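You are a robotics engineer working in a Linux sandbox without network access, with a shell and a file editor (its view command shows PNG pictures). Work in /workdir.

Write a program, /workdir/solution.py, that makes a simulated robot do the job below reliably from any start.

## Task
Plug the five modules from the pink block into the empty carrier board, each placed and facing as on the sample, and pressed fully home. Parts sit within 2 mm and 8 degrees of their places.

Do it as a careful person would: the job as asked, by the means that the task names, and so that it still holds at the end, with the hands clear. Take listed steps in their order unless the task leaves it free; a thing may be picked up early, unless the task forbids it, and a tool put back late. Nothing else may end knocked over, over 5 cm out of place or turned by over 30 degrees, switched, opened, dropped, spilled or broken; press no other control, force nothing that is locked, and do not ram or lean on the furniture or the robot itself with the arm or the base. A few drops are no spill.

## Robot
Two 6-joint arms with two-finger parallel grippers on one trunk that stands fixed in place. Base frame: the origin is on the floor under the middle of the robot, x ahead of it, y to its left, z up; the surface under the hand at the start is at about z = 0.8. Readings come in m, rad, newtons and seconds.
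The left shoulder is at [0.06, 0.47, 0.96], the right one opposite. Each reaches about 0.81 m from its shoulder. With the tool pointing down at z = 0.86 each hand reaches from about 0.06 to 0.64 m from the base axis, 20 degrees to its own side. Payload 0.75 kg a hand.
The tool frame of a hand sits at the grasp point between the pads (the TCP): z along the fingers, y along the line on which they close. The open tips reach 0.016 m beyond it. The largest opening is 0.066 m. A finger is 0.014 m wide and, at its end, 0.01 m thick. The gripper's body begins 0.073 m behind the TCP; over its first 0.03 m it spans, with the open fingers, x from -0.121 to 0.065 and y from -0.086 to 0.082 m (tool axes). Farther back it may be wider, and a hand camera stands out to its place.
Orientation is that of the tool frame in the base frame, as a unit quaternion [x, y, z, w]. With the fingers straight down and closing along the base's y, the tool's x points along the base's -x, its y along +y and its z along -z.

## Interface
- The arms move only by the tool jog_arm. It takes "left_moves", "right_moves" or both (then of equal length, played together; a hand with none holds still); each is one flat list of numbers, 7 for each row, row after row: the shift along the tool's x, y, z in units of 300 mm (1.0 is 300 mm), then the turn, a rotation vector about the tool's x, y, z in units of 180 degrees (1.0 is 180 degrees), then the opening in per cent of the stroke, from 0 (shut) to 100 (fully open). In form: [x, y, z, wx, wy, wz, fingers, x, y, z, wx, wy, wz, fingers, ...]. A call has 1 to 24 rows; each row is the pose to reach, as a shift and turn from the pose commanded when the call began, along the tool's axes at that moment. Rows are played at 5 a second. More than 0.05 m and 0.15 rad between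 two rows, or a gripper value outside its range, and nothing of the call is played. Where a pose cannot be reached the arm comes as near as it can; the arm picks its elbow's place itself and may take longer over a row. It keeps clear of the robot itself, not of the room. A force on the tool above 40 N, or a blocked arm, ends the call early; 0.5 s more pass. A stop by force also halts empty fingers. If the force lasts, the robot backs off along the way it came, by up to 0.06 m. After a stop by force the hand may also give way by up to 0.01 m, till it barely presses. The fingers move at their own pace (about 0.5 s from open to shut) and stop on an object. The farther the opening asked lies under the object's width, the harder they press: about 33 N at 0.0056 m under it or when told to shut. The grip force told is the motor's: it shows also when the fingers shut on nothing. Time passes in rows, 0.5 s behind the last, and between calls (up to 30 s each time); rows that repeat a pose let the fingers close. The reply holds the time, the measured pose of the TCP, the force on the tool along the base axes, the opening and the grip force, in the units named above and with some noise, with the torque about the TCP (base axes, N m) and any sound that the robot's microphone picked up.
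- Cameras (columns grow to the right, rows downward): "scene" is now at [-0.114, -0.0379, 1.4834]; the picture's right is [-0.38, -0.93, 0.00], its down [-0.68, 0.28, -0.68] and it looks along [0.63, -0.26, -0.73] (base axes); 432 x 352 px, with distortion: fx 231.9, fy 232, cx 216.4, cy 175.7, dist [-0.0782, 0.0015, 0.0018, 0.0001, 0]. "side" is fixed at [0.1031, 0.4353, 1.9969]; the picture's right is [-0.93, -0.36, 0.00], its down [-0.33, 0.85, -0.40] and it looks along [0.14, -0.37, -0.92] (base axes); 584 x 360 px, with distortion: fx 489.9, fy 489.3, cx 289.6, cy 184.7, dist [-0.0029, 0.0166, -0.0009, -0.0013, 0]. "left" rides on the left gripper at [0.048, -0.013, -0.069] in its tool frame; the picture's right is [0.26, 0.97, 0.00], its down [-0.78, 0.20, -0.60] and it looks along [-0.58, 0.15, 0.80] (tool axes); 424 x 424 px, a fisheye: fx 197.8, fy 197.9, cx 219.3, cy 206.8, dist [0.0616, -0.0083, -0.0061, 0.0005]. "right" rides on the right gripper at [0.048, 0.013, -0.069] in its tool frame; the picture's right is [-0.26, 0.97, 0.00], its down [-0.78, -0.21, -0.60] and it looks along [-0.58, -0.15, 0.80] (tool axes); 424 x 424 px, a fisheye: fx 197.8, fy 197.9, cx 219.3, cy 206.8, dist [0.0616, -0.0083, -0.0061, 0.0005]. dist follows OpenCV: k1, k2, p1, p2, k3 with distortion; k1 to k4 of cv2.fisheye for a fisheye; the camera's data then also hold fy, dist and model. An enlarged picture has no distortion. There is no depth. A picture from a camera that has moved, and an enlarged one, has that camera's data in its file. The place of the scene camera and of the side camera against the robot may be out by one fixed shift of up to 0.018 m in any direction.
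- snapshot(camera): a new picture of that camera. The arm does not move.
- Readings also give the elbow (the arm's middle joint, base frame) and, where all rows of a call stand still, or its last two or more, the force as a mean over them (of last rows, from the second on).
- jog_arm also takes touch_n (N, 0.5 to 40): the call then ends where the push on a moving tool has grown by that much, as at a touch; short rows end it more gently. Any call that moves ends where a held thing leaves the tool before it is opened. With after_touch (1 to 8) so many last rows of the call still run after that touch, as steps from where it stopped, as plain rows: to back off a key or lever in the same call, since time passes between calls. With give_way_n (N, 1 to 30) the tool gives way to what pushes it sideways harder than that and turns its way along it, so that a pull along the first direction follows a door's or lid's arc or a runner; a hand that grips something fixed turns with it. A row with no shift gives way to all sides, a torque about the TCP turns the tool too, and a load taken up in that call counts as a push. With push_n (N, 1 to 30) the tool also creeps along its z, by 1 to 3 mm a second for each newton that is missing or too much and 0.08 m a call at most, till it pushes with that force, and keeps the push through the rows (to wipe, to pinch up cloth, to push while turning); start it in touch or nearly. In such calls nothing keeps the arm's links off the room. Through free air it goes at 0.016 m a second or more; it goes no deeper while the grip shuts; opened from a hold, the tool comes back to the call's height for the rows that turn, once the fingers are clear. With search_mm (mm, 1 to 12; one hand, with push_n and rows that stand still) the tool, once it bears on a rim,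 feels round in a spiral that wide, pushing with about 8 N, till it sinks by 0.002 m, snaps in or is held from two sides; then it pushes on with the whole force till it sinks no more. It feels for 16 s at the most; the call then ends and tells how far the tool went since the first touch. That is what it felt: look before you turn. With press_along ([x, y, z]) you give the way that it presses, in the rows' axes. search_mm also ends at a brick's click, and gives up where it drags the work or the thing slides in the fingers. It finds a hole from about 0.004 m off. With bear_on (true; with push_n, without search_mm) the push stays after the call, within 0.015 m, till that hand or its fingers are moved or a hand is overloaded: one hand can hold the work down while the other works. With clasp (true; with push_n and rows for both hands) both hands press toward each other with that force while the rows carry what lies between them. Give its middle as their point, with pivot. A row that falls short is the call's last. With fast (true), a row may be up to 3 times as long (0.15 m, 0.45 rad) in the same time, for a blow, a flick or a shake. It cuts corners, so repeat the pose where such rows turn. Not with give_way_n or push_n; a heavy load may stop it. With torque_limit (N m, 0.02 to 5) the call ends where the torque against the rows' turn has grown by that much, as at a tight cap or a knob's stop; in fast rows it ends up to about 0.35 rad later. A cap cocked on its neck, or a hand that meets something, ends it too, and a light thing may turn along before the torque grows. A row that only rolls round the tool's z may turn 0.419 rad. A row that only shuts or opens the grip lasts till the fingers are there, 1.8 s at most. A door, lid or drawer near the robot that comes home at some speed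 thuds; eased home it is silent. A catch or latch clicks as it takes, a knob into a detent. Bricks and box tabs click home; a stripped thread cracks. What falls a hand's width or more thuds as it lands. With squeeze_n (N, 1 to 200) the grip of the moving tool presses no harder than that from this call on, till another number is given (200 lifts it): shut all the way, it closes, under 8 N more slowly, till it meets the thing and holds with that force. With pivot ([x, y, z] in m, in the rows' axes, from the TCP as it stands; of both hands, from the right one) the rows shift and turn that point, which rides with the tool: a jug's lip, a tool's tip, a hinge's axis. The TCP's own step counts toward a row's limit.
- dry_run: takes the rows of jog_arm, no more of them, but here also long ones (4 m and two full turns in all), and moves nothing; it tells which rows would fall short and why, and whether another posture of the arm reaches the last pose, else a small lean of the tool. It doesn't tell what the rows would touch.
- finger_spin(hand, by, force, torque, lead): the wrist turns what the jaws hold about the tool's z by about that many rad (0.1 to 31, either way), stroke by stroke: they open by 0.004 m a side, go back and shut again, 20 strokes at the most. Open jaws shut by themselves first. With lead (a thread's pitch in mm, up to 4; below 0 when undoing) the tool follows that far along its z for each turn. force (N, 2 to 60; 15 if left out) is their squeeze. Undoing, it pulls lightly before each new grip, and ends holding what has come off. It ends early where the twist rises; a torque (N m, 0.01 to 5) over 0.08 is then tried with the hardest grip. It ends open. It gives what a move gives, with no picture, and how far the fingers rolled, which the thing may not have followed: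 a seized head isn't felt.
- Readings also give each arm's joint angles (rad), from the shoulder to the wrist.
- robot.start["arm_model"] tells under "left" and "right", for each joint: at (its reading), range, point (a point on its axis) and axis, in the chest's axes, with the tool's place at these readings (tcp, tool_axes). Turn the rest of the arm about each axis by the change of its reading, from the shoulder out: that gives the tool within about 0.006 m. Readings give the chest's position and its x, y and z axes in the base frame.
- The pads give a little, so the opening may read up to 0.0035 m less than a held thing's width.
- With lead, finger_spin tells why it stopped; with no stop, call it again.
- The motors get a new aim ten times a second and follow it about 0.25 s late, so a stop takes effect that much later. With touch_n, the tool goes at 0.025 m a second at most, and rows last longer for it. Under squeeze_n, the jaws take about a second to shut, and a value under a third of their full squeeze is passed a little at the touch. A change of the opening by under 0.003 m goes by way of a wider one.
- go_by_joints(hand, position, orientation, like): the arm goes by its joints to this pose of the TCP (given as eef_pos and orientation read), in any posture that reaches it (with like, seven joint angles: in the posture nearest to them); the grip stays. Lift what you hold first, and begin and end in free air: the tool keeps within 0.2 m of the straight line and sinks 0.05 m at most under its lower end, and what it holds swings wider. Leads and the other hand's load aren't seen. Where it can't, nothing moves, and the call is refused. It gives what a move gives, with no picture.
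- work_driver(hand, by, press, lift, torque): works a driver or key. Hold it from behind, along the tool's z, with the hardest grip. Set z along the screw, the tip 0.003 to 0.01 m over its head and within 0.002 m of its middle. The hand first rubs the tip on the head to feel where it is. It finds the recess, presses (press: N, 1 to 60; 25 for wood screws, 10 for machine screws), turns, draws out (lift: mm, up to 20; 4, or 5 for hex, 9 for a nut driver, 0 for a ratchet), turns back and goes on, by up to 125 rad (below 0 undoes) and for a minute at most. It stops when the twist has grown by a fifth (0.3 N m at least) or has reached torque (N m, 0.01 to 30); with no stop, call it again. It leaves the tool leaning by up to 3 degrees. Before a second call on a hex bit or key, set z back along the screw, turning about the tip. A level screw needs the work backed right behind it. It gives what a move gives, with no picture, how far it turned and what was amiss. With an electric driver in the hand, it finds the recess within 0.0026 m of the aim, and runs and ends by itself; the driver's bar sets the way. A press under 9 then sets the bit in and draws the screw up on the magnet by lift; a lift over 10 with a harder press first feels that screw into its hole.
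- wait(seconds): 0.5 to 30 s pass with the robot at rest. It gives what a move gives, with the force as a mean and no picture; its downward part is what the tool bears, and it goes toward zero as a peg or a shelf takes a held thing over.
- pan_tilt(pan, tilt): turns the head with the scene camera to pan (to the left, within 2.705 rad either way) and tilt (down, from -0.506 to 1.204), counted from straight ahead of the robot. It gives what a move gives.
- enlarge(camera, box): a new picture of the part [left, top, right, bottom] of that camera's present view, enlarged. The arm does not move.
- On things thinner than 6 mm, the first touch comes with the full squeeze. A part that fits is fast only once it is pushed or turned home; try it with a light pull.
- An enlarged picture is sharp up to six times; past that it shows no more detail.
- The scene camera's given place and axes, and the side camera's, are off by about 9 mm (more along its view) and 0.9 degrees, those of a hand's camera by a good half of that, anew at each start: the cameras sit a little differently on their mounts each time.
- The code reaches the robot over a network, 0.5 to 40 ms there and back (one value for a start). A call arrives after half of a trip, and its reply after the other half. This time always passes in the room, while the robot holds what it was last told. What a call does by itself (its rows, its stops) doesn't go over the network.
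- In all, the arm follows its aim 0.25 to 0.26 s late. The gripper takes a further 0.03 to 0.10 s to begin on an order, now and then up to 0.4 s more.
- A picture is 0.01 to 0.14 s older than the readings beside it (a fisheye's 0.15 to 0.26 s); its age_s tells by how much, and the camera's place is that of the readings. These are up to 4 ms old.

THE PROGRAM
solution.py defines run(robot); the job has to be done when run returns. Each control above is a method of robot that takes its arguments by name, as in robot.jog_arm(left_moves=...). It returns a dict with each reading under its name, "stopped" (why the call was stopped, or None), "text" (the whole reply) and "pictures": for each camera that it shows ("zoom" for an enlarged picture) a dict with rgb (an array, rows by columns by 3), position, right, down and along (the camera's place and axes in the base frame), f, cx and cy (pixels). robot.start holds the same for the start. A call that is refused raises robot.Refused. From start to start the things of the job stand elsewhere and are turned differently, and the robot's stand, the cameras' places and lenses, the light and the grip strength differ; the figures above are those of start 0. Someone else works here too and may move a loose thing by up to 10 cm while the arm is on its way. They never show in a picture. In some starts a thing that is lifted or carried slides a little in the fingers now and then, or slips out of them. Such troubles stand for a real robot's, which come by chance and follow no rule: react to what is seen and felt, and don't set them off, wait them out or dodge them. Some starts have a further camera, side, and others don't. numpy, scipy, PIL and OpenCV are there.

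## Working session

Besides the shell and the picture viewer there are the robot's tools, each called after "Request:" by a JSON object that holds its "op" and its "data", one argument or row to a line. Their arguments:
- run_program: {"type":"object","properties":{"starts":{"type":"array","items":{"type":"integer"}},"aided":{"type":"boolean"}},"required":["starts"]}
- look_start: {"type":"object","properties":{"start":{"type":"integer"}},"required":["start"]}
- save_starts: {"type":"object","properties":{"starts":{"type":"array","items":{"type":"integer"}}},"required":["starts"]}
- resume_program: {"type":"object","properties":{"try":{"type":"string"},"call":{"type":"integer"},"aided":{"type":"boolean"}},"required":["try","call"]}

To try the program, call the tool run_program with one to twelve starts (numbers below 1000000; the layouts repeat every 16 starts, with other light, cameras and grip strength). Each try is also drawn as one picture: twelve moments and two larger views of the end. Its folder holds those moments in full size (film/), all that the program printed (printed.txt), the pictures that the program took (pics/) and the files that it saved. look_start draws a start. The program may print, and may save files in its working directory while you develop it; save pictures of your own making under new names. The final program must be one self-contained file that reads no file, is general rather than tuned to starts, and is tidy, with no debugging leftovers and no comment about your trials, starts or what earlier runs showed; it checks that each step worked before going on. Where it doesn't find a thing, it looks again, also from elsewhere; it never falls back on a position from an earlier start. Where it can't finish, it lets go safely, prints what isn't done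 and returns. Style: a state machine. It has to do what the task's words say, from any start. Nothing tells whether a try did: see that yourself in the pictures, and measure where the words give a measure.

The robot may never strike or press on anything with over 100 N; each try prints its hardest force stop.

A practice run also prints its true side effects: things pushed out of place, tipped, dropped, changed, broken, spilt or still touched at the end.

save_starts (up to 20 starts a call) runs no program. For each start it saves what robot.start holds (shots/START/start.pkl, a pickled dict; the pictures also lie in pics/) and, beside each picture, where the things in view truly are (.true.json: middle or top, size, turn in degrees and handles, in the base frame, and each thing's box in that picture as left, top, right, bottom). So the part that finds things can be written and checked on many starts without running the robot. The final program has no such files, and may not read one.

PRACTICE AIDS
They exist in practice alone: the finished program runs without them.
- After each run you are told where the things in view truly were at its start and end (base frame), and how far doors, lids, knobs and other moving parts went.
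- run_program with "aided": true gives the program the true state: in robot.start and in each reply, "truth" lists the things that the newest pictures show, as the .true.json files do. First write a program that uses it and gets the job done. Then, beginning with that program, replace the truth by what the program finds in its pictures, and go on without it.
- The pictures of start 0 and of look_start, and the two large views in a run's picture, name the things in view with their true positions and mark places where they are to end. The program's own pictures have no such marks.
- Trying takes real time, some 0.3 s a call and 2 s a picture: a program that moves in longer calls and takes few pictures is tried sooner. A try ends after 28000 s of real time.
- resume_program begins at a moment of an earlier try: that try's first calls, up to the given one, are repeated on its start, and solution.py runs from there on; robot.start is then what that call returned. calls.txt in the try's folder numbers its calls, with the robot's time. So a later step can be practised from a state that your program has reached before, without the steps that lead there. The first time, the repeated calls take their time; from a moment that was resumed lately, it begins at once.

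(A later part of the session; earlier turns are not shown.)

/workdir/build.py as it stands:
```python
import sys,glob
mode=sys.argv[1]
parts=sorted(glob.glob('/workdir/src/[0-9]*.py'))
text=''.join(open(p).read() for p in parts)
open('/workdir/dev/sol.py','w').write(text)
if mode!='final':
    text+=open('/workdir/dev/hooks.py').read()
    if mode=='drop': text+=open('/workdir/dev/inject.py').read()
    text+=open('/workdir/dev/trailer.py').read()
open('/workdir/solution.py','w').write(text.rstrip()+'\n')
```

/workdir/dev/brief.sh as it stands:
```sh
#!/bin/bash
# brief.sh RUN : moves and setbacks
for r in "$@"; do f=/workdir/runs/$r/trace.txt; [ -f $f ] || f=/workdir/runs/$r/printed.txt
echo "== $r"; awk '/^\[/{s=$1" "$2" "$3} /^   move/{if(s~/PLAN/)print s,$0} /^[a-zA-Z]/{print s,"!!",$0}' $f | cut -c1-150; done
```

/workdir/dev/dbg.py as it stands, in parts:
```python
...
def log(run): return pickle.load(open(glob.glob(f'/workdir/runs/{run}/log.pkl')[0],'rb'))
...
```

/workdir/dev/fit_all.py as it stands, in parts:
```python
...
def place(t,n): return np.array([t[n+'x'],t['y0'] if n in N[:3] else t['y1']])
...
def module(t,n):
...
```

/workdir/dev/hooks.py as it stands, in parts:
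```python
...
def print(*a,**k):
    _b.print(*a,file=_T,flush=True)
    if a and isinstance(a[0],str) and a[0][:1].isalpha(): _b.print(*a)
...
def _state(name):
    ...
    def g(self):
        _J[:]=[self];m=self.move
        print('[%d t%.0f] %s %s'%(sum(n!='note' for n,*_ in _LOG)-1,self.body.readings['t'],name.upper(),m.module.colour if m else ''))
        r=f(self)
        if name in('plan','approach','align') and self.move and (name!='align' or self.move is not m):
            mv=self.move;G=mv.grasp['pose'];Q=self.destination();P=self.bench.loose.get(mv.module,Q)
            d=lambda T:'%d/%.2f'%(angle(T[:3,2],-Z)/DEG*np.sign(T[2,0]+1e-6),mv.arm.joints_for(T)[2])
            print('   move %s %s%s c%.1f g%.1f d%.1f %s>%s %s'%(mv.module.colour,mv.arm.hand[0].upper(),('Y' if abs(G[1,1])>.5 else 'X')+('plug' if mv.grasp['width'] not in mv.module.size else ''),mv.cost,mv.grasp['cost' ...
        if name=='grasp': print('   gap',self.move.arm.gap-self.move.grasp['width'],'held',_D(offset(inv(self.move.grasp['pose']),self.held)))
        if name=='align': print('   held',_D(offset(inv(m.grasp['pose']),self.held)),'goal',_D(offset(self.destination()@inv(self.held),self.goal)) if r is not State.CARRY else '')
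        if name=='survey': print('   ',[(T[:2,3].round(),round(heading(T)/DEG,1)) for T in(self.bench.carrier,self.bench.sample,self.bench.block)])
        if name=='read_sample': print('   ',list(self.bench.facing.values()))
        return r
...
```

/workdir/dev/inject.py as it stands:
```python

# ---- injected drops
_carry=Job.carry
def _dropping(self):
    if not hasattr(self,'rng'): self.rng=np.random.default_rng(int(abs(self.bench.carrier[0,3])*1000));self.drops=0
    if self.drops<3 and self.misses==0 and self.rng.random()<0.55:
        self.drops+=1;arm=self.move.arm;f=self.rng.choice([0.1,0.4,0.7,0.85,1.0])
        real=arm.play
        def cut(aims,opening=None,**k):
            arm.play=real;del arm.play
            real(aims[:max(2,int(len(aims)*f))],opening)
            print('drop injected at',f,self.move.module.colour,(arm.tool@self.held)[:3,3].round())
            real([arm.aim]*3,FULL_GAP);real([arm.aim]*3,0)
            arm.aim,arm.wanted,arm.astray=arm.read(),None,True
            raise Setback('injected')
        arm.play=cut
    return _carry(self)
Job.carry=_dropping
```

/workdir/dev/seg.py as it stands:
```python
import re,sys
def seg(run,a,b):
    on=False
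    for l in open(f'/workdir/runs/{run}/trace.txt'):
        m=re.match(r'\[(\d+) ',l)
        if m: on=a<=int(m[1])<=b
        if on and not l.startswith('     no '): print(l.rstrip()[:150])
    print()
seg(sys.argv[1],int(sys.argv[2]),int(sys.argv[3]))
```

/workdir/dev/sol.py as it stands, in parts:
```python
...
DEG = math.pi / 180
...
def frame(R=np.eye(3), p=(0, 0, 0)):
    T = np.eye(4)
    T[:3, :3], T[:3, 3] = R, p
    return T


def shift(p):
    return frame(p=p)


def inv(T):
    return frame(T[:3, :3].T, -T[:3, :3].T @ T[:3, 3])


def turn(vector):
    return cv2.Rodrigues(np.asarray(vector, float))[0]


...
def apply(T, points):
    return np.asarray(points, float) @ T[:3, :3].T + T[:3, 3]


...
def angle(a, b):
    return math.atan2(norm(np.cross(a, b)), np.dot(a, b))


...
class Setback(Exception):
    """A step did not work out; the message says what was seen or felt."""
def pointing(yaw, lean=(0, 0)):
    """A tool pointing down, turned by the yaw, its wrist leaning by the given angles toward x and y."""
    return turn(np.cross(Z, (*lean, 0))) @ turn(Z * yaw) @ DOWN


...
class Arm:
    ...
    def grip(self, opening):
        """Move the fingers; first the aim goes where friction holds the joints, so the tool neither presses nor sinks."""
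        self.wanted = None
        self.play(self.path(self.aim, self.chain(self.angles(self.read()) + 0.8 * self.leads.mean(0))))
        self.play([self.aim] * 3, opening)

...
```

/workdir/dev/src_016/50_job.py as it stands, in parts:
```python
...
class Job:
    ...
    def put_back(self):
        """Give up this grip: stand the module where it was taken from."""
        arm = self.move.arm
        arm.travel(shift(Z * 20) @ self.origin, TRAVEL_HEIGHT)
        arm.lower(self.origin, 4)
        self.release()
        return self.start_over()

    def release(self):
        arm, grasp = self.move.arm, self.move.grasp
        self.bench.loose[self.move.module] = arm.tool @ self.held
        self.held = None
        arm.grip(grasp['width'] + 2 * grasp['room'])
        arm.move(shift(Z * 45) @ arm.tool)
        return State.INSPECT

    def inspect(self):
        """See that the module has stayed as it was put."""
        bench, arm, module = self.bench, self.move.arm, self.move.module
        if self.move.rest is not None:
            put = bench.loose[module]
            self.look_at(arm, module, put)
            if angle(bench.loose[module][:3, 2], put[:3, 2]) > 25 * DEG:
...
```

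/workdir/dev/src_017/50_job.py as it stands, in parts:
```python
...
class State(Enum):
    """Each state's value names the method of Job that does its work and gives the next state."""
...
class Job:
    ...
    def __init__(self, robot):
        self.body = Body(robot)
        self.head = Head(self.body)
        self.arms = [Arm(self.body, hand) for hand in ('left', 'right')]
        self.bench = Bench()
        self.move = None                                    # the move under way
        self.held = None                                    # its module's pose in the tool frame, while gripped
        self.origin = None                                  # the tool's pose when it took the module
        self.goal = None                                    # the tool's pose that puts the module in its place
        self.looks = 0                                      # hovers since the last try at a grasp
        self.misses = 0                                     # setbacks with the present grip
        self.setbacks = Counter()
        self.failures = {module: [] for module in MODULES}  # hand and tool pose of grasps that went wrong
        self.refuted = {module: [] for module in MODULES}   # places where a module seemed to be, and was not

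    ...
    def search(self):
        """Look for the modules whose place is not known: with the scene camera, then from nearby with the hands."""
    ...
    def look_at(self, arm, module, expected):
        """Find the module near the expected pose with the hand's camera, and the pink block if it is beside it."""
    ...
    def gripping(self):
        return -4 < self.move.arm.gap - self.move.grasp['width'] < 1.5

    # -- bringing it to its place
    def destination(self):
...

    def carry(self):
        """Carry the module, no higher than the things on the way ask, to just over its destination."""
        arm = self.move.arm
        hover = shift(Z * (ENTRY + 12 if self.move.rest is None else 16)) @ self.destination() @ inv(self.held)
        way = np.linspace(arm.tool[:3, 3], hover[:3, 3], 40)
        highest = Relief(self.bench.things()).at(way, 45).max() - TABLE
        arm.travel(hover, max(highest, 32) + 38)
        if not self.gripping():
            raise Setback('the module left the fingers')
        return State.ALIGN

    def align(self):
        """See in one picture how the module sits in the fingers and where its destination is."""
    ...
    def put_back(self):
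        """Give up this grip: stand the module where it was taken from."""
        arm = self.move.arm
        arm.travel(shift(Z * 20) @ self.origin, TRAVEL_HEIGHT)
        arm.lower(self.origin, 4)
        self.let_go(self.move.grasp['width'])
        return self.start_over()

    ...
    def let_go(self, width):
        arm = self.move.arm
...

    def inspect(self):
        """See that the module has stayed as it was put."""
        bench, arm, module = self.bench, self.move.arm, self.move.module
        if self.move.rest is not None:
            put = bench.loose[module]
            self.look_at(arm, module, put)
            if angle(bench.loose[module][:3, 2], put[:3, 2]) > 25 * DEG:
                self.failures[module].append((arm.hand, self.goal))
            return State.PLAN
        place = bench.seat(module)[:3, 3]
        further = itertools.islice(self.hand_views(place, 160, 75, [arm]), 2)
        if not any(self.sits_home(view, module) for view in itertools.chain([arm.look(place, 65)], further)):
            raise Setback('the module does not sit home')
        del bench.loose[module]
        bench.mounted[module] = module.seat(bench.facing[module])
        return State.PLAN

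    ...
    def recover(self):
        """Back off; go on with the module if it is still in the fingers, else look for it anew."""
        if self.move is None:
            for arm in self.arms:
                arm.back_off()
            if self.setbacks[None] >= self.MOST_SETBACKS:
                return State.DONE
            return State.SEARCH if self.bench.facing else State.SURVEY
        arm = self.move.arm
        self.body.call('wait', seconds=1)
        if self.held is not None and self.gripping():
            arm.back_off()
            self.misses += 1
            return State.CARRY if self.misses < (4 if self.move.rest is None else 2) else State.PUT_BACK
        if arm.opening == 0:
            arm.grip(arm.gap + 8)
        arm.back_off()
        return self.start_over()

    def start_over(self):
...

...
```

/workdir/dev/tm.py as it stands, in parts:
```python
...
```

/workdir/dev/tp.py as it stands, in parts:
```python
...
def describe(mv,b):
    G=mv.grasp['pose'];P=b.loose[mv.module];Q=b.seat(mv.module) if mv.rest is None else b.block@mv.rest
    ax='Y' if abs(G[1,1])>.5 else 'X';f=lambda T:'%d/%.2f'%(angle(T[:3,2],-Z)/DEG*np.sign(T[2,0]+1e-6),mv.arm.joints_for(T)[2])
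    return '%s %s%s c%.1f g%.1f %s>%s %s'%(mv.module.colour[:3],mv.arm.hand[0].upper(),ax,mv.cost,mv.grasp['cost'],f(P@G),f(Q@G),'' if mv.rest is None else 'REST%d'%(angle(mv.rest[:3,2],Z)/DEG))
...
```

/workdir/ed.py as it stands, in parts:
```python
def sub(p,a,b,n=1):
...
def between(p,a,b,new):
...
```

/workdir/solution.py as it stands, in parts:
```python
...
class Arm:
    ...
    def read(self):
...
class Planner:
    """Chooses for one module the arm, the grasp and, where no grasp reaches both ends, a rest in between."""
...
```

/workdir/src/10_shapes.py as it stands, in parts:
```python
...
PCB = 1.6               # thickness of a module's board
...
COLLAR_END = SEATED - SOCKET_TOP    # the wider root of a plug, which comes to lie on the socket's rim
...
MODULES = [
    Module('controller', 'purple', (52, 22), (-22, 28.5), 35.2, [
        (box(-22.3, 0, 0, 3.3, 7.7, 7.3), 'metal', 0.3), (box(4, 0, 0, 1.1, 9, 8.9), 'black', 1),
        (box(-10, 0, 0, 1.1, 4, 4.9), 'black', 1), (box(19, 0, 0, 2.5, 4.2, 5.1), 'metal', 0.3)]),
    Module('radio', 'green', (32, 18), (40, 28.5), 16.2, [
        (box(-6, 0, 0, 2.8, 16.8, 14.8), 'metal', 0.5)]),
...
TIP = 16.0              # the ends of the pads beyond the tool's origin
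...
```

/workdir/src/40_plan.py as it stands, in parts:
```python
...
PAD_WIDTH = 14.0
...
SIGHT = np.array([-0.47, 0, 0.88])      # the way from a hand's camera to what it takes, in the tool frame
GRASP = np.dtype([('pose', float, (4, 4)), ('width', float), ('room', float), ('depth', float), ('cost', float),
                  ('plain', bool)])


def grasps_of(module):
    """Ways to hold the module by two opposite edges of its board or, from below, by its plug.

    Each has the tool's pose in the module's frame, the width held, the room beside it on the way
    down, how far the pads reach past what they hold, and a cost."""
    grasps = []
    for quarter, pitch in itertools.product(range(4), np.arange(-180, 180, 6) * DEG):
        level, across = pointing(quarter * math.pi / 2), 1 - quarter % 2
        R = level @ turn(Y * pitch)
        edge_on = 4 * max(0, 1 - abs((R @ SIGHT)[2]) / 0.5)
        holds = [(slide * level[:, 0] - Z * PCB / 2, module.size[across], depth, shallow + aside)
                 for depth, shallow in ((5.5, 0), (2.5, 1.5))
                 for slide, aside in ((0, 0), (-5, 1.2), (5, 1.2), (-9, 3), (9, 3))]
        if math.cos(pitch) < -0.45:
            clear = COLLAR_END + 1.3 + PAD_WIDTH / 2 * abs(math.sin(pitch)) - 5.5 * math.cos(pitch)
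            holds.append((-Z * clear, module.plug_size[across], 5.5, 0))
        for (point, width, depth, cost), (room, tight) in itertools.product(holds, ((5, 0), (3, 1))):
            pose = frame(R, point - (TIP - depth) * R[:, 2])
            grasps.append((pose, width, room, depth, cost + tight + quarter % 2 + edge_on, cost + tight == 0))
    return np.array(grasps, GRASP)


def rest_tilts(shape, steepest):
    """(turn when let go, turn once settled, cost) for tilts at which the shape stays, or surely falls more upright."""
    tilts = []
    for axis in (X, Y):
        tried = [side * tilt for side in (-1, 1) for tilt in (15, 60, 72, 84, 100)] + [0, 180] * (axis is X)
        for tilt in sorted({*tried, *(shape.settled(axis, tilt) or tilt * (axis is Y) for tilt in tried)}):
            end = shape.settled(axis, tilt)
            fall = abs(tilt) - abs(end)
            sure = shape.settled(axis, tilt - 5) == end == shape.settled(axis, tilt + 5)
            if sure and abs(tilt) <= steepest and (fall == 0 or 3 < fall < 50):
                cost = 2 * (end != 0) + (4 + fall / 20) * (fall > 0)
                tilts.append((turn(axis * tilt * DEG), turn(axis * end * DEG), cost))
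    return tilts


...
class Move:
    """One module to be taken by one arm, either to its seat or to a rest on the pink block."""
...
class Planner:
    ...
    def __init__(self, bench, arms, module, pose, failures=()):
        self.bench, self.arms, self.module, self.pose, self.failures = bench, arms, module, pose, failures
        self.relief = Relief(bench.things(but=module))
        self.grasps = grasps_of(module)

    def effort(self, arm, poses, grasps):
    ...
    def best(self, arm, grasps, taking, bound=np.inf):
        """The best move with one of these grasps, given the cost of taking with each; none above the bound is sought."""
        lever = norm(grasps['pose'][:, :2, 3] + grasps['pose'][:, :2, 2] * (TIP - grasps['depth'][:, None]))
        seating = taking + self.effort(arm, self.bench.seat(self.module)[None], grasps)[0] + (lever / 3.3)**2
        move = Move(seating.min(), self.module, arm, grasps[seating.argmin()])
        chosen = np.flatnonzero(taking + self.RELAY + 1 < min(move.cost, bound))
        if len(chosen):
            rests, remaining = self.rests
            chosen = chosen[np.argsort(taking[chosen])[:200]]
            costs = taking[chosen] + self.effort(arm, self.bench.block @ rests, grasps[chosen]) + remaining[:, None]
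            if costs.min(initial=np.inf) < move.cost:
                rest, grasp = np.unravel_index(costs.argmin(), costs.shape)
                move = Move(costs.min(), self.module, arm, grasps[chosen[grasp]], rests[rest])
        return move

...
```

View /workdir/v/t.png

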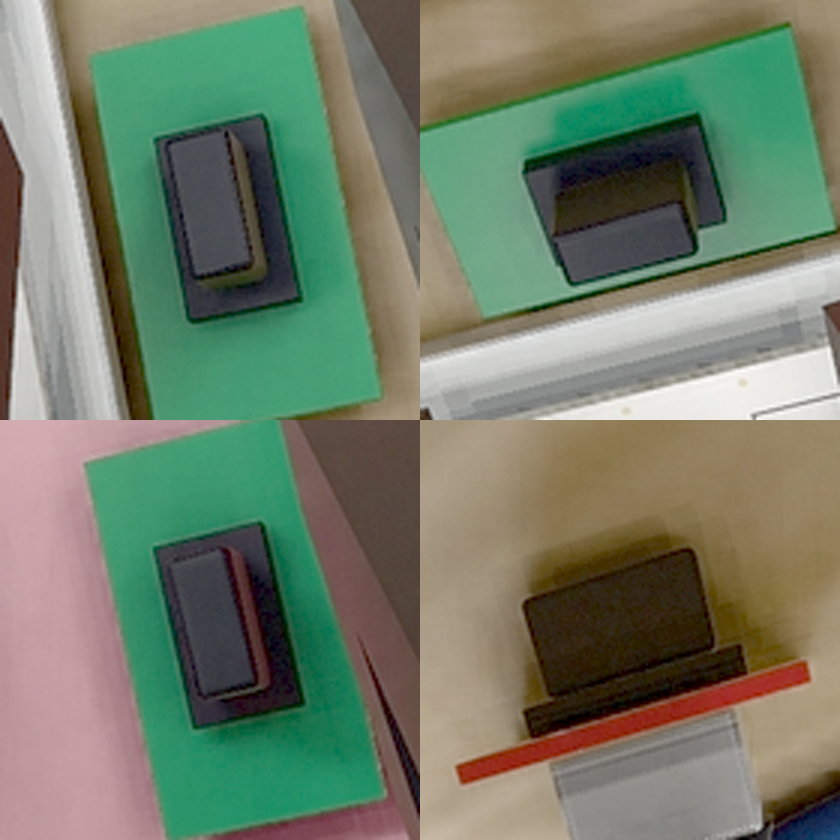

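```bash
cd /workdir && python3 - <<'E'
from ed import *
between('src/40_plan.py',"GRASP = np.dtype","def rest_tilts",'''GRASP = np.dtype([
    ('pose', float, (4, 4)),    # the tool in the module's frame
    ('width', float),           # of what the pads hold
    ('span', float),            # of the whole module, along the line on which they close
    ('room', float),            # beside what they hold, on the way down
    ('depth', float),           # how far they reach past it
    ('cost', float),
    ('plain', bool),            # central, deep and roomy
    ('exact', bool)])           # closing leaves the module as it lies


def exact_grasps(module):
    """Ways to hold the module by two opposite edges of its board or, from below, by its plug."""
    grasps = []
    for quarter, pitch in itertools.product(range(4), np.arange(-180, 180, 6) * DEG):
        level, across = pointing(quarter * math.pi / 2), 1 - quarter % 2
        R, span = level @ turn(Y * pitch), module.size[across]
        awkward = quarter % 2 + 4 * max(0, 1 - abs((R @ SIGHT)[2]) / 0.5)
        holds = [(slide * level[:, 0] - Z * PCB / 2, span, depth, shallow + aside)
                 for depth, shallow in ((5.5, 0), (2.5, 1.5))
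                 for slide, aside in ((0, 0), (-5, 1.2), (5, 1.2), (-9, 3), (9, 3))]
        if math.cos(pitch) < -0.45:
            clear = COLLAR_END + 1.3 + PAD_WIDTH / 2 * abs(math.sin(pitch)) - 5.5 * math.cos(pitch)
            holds.append((-Z * clear, module.plug_size[across], 5.5, 0))
        for (point, width, depth, cost), (room, tight) in itertools.product(holds, ((5, 0), (3, 1))):
            pose = frame(R, point - (TIP - depth) * R[:, 2])
            grasps.append((pose, width, span, room, depth, cost + tight + awkward, cost + tight == 0, True))
    return np.array(grasps, GRASP)


def rough_grasps(shape, pose):
    """A last resort: ways to close round the whole shape as it lies, only to bring it to a better place."""
    corners, centroid = apply(pose, shape.corners), apply(pose, shape.centroid)
    grasps = []
    for yaw, lean in itertools.product(np.arange(0, 360, 10) * DEG, np.arange(-48, 49, 12) * DEG):
        R = pointing(yaw) @ turn(Y * lean)
        across = (corners - centroid) @ R[:, 1]
        span = np.ptp(across)
        tip = centroid + R[:, 1] * (across.min() + span / 2) + R[:, 2] * 5.5
        tip[2] = max(tip[2], corners[:, 2].min() + 1.5 + PAD_WIDTH / 2 * abs(math.sin(lean)))
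        grasps.append((inv(pose) @ frame(R, tip - TIP * R[:, 2]), span, span, 5, 7, 10 + span / 3, False, False))
    return np.array(grasps, GRASP)


''')
sub('src/40_plan.py',"        self.grasps = grasps_of(module)\n","        self.grasps = np.concatenate([exact_grasps(module), rough_grasps(module.shape, pose)])\n")
sub('src/40_plan.py',"""        move = Move(seating.min(), self.module""","""        seating[~grasps['exact']] = np.inf
        move = Move(seating.min(), self.module""")
sub('src/50_job.py',"""        return -4 < self.move.arm.gap - self.move.grasp['width'] < 1.5
""","""        gap, grasp = self.move.arm.gap, self.move.grasp
        if not grasp['exact']:
            return gap > 3
        return grasp['width'] - 4 < gap < min(grasp['width'] + 3, grasp['span'] + 1.5)
""")
sub('src/50_job.py',"""            raise Setback('the module left the fingers')
        return State.ALIGN
""","""            raise Setback('the module left the fingers')
        self.goal = self.destination() @ inv(self.held)
        return State.ALIGN if self.move.grasp['exact'] else State.SET_DOWN
""")
between('src/50_job.py',"        self.let_go(self.move.grasp['width'])","    def inspect",'''        self.release()
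        return self.start_over()

    def release(self):
        """Let the module go, and rise."""
        self.bench.loose[self.move.module] = self.move.arm.tool @ self.held
        self.open_wide()
        self.move.arm.move(shift(Z * 45) @ self.move.arm.tool)
        return State.INSPECT

    def open_wide(self):
        """Open past the module's outermost edges, so that it is free to settle."""
        arm, grasp = self.move.arm, self.move.grasp
        self.held = None
        arm.grip(max(grasp['span'], arm.gap) + 2 * grasp['room'])

''')
sub('src/50_job.py',"            arm.grip(arm.gap + 8)\n","            self.open_wide()\n")
E
grep -n "grasps_of" -r src dev/*.py; sed -i "s/('plug' if mv.grasp\['width'\] not in mv.module.size else '')/('rough' if not mv.grasp['exact'] else 'plug' if mv.grasp['width'] not in mv.module.size else '')/" dev/hooks.py
sed -i "s/ax='Y' if abs(G\[1,1\])>.5 else 'X';/ax=('Y' if abs(G[1,1])>.5 else 'X')+('rough' if not mv.grasp['exact'] else 'plug' if mv.grasp['width'] not in mv.module.size else '');/" dev/tp.py
python3 build.py dev; cd dev; (timeout 560 python3 tm.py 1 70 > /tmp/a.txt & timeout 560 python3 tm.py 2 70 > /tmp/b.txt; wait); cat /tmp/a.txt /tmp/b.txt | python3 -c "
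import sys,re,numpy as np
L=sys.stdin.readlines();c=np.array([float(re.search(r' c([\d.]+|inf)',l)[1]) for l in L])
print(len(c),[(t,int((c>t).sum())) for t in (10,15,20,25,30,40,1e9)])
print(''.join(l for l,x in zip(L,c) if x>24))"
```

```text
dev/sol.py:942:def grasps_of(module):
dev/sol.py:997:        self.grasps = grasps_of(module)
140 [(10, 45), (15, 27), (20, 8), (25, 6), (30, 3), (40, 2), (1000000000.0, 0)]
4 [613. 105.] -52 41 red LXrough c39.6 g22.2 -35/0.77>-36/0.96 REST41 2s
13 [579. 149.] 59 52 pur LX c24.1 g4.4 -14/0.77>-14/0.78 REST51 2s
6 [557. 126.] 164 -41 yel LX c28.5 g4.0 -36/0.63>-36/0.69 REST41 1s
9 [511.  32.] 16 52 pur LX c25.8 g3.2 19/0.73>20/0.85 REST51 3s
6 [559. 102.] 155 41 yel RX c42.8 g3.7 -55/0.45>-36/1.05 REST59 2s
7 [508.  -3.] 100 60 gre RX c27.9 g2.4 30/0.75>30/1.00 REST59 4s
4 [591. -88.] 10 -41 yel RYrough c42.5 g19.6 -24/0.65>-24/0.96 REST41 2s
```

```bash
cd /workdir && python3 - <<'E'
from ed import *
sub('src/50_job.py',"""            put = bench.loose[module]
            self.look_at(arm, module, put)
""","""            put = bench.loose[module]
            self.failures[module].append((arm.hand, self.origin))
            self.look_at(arm, module, put)
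""")
sub('src/50_job.py',"# hand and tool pose of grasps that went wrong","# hand and tool pose of grasps not to be repeated")
b=open('build.py').read()
b=b.replace("if mode=='drop': text+=open('/workdir/dev/inject.py').read()","if mode!='dev': text+=open(f'/workdir/dev/inject_{mode}.py').read()")
open('build.py','w').write(b)
E
mv dev/inject.py dev/inject_drop.py; rm dev/drop.py
cat > dev/inject_rough.py <<'E'

# ---- forced rough grasps
_done=set();_init=Planner.__init__;_rel=Job.grasp
def _forced(self,bench,arms,module,pose,failures=()):
    _init(self,bench,arms,module,pose,failures)
    if module not in _done and module in bench.loose:
        self.grasps['cost']+=np.where(self.grasps['exact'],40,np.random.default_rng(int(pose[0,3]/30)).uniform(0,3,len(self.grasps)))*~self.grasps['plain']
        self.extra=True
Planner.__init__=_forced
_best=Planner.best
def _b2(self,arm,grasps,taking,bound=np.inf):
    if getattr(self,'extra',0) and len(grasps)>1: taking=taking+60*grasps['exact']
    return _best(self,arm,grasps,taking,bound)
Planner.best=_b2
def _g(self):
    _done.add(self.move.module);return _rel(self)
Job.grasp=_g
E
python3 build.py rough && python3 -c "import ast;ast.parse(open('solution.py').read())"
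```

```text
(no output)
```

Request:
{"op": "run_program", "data": {
  "starts": [38,20,30,7],
  "aided": true
}}

```text
start 38: the program ran to its end; ended at 797 s after 445 calls; force stops 0; side effects: none; picture: runs/018_start38/film.png
truly, at the start (base frame, m): purple controller module middle [0.448, -0.308, 0.808], turned 129.0 degrees; green radio module middle [0.422, -0.228, 0.808], turned -34.0 degrees; red thumbstick module middle [0.545, -0.13, 0.819], turned 31.0 degrees; blue screen module middle [0.321, -0.154, 0.807], turned 96.0 degrees; yellow keypad module middle [0.509, 0.07, 0.81], turned 155.0 degrees; white trackball middle [0.531, -0.289, 0.818], turned -77.0 degrees; black parts tray middle [0.531, -0.289, 0.808], turned -77.0 degrees; pink antistatic block middle [0.428, -0.166, 0.804], turned -90.0 degrees; flux brush middle [0.6, -0.1, 0.808], turned -90.0 degrees; small green lead board middle [0.68, -0.25, 0.804], turned -90.0 degrees
truly, at the end (base frame, m): purple controller module middle [0.453, 0.012, 0.82], turned -90.0 degrees; green radio module middle [0.453, -0.05, 0.82], turned -90.0 degrees; red thumbstick module middle [0.405, 0.035, 0.832], turned -90.0 degrees; blue screen module middle [0.405, -0.01, 0.82], turned -91.0 degrees; yellow keypad module middle [0.405, -0.055, 0.823], turned -90.0 degrees; white trackball middle [0.531, -0.289, 0.818], turned -77.0 degrees; black parts tray middle [0.531, -0.289, 0.808], turned -77.0 degrees; pink antistatic block middle [0.429, -0.168, 0.804], turned -90.0 degrees; direction pad middle [0.637, -0.637, 0.827], turned to 0.0 degrees (shut 0.0, open 5.0); gamepad front shell middle [0.636, -0.656, 0.814], turned -90.0 degrees
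truly, parts that move: direction pad turns from 0 (shut) to 5 (open) degrees: 0 at the start, 0 to 0 on the way, 0 at the end
inspect (radio): the module does not sit home
All five modules are plugged in as on the sample.
wall 974 cpu 276 pictures 67

start 20: the program ran to its end; ended at 1127 s after 641 calls; force stops 0; side effects: none; picture: runs/018_start20/film.png
truly, at the start (base frame, m): purple controller module middle [0.408, -0.205, 0.808], turned -64.0 degrees; green radio module middle [0.555, -0.16, 0.808], turned -1.0 degrees; red thumbstick module middle [0.589, 0.053, 0.819], turned -80.0 degrees; blue screen module middle [0.378, -0.027, 0.807], turned -146.0 degrees; yellow keypad module middle [0.597, -0.043, 0.81], turned 32.0 degrees; white trackball middle [0.492, -0.22, 0.818], turned -108.0 degrees; black parts tray middle [0.492, -0.22, 0.808], turned -108.0 degrees; pink antistatic block middle [0.478, -0.066, 0.804], turned -90.0 degrees
truly, at the end (base frame, m): purple controller module middle [0.503, 0.112, 0.82], turned -90.0 degrees; green radio module middle [0.503, 0.05, 0.82], turned -90.0 degrees; red thumbstick module middle [0.455, 0.134, 0.832], turned -90.0 degrees; blue screen module middle [0.455, 0.09, 0.82], turned -90.0 degrees; yellow keypad module middle [0.455, 0.044, 0.823], turned -90.0 degrees; white trackball middle [0.492, -0.22, 0.818], turned -108.0 degrees; black parts tray middle [0.492, -0.22, 0.808], turned -108.0 degrees; direction pad middle [0.686, -0.537, 0.827], turned to 0.0 degrees (shut 0.0, open 5.0)
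truly, parts that move: direction pad turns from 0 (shut) to 5 (open) degrees: 0 at the start, 0 to 0 on the way, 0 at the end
approach (controller): the module is not where it was
All five modules are plugged in as on the sample.
wall 1349 cpu 352 pictures 86

start 30: the program ran to its end; ended at 713 s after 385 calls; force stops 0; side effects: none; picture: runs/018_start30/film.png
truly, at the start (base frame, m): purple controller module middle [0.424, -0.168, 0.808], turned -153.0 degrees; green radio module middle [0.336, 0.021, 0.808], turned -68.0 degrees; red thumbstick module middle [0.435, -0.007, 0.819], turned -167.0 degrees; blue screen module middle [0.547, -0.045, 0.807], turned 4.0 degrees; yellow keypad module middle [0.55, 0.059, 0.81], turned -81.0 degrees; pink antistatic block middle [0.428, -0.066, 0.804], turned -90.0 degrees; white trackball middle [0.544, -0.171, 0.818], turned -93.0 degrees; black parts tray middle [0.544, -0.171, 0.808], turned -93.0 degrees; flux brush middle [0.6, 0.0, 0.808], turned -90.0 degrees; small green lead board middle [0.68, -0.15, 0.804], turned -90.0 degrees
truly, at the end (base frame, m): purple controller module middle [0.453, 0.112, 0.82], turned -90.0 degrees; green radio module middle [0.453, 0.049, 0.82], turned -90.0 degrees; red thumbstick module middle [0.404, 0.136, 0.832], turned -91.0 degrees; blue screen module middle [0.405, 0.09, 0.82], turned -90.0 degrees; yellow keypad module middle [0.405, 0.045, 0.823], turned -90.0 degrees; direction pad middle [0.636, -0.537, 0.827], turned to 0.0 degrees (shut 0.0, open 5.0); gamepad front shell middle [0.636, -0.556, 0.814], turned -90.0 degrees; white trackball middle [0.544, -0.171, 0.818], turned -93.0 degrees; black parts tray middle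 [0.544, -0.171, 0.808], turned -93.0 degrees
truly, parts that move: direction pad turns from 0 (shut) to 5 (open) degrees: 0 at the start, 0 to 0 on the way, 0 at the end
All five modules are plugged in as on the sample.
wall 841 cpu 211 pictures 50

start 7: the program ran to its end; ended at 656 s after 368 calls; force stops 0; side effects: none; picture: runs/018_start7/film.png
truly, at the start (base frame, m): purple controller module middle [0.271, -0.07, 0.808], turned 94.0 degrees; green radio module middle [0.472, -0.003, 0.808], turned 117.0 degrees; red thumbstick module middle [0.498, -0.08, 0.819], turned -135.0 degrees; blue screen module middle [0.392, -0.216, 0.807], turned -160.0 degrees; yellow keypad module middle [0.32, -0.243, 0.81], turned -172.0 degrees; pink antistatic block middle [0.378, -0.116, 0.804], turned -90.0 degrees; flux brush middle [0.55, -0.05, 0.808], turned -90.0 degrees; white trackball middle [0.471, -0.223, 0.818], turned -89.0 degrees; black parts tray middle [0.471, -0.223, 0.808], turned -89.0 degrees; sponge middle [0.65, -0.03, 0.816]; bench cloth middle [0.623, 0.188, 0.801]; small green lead board middle [0.63, -0.2, 0.804], turned -90.0 degrees
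truly, at the end (base frame, m): purple controller module middle [0.403, 0.062, 0.82], turned -90.0 degrees; green radio module middle [0.403, 0.0, 0.82], turned -90.0 degrees; red thumbstick module middle [0.355, 0.085, 0.832], turned -90.0 degrees; blue screen module middle [0.355, 0.04, 0.82], turned -90.0 degrees; yellow keypad module middle [0.355, -0.005, 0.823], turned -90.0 degrees; white trackball middle [0.471, -0.223, 0.818], turned -89.0 degrees; black parts tray middle [0.471, -0.223, 0.808], turned -89.0 degrees; direction pad middle [0.586, -0.587, 0.827], turned to 0.0 degrees (shut 0.0, open 5.0); gamepad front shell middle [0.586, -0.606, 0.814], turned -90.0 degrees; pink antistatic block middle [0.381, -0.117, 0.804], turned -90.0 degrees; thumbstick cap middle [0.664, -0.57, 0.811], turned -90.0 degrees
truly, parts that move: direction pad turns from 0 (shut) to 5 (open) degrees: 0 at the start, 0 to 0 on the way, 0 at the end
All five modules are plugged in as on the sample.
wall 817 cpu 224 pictures 48
```

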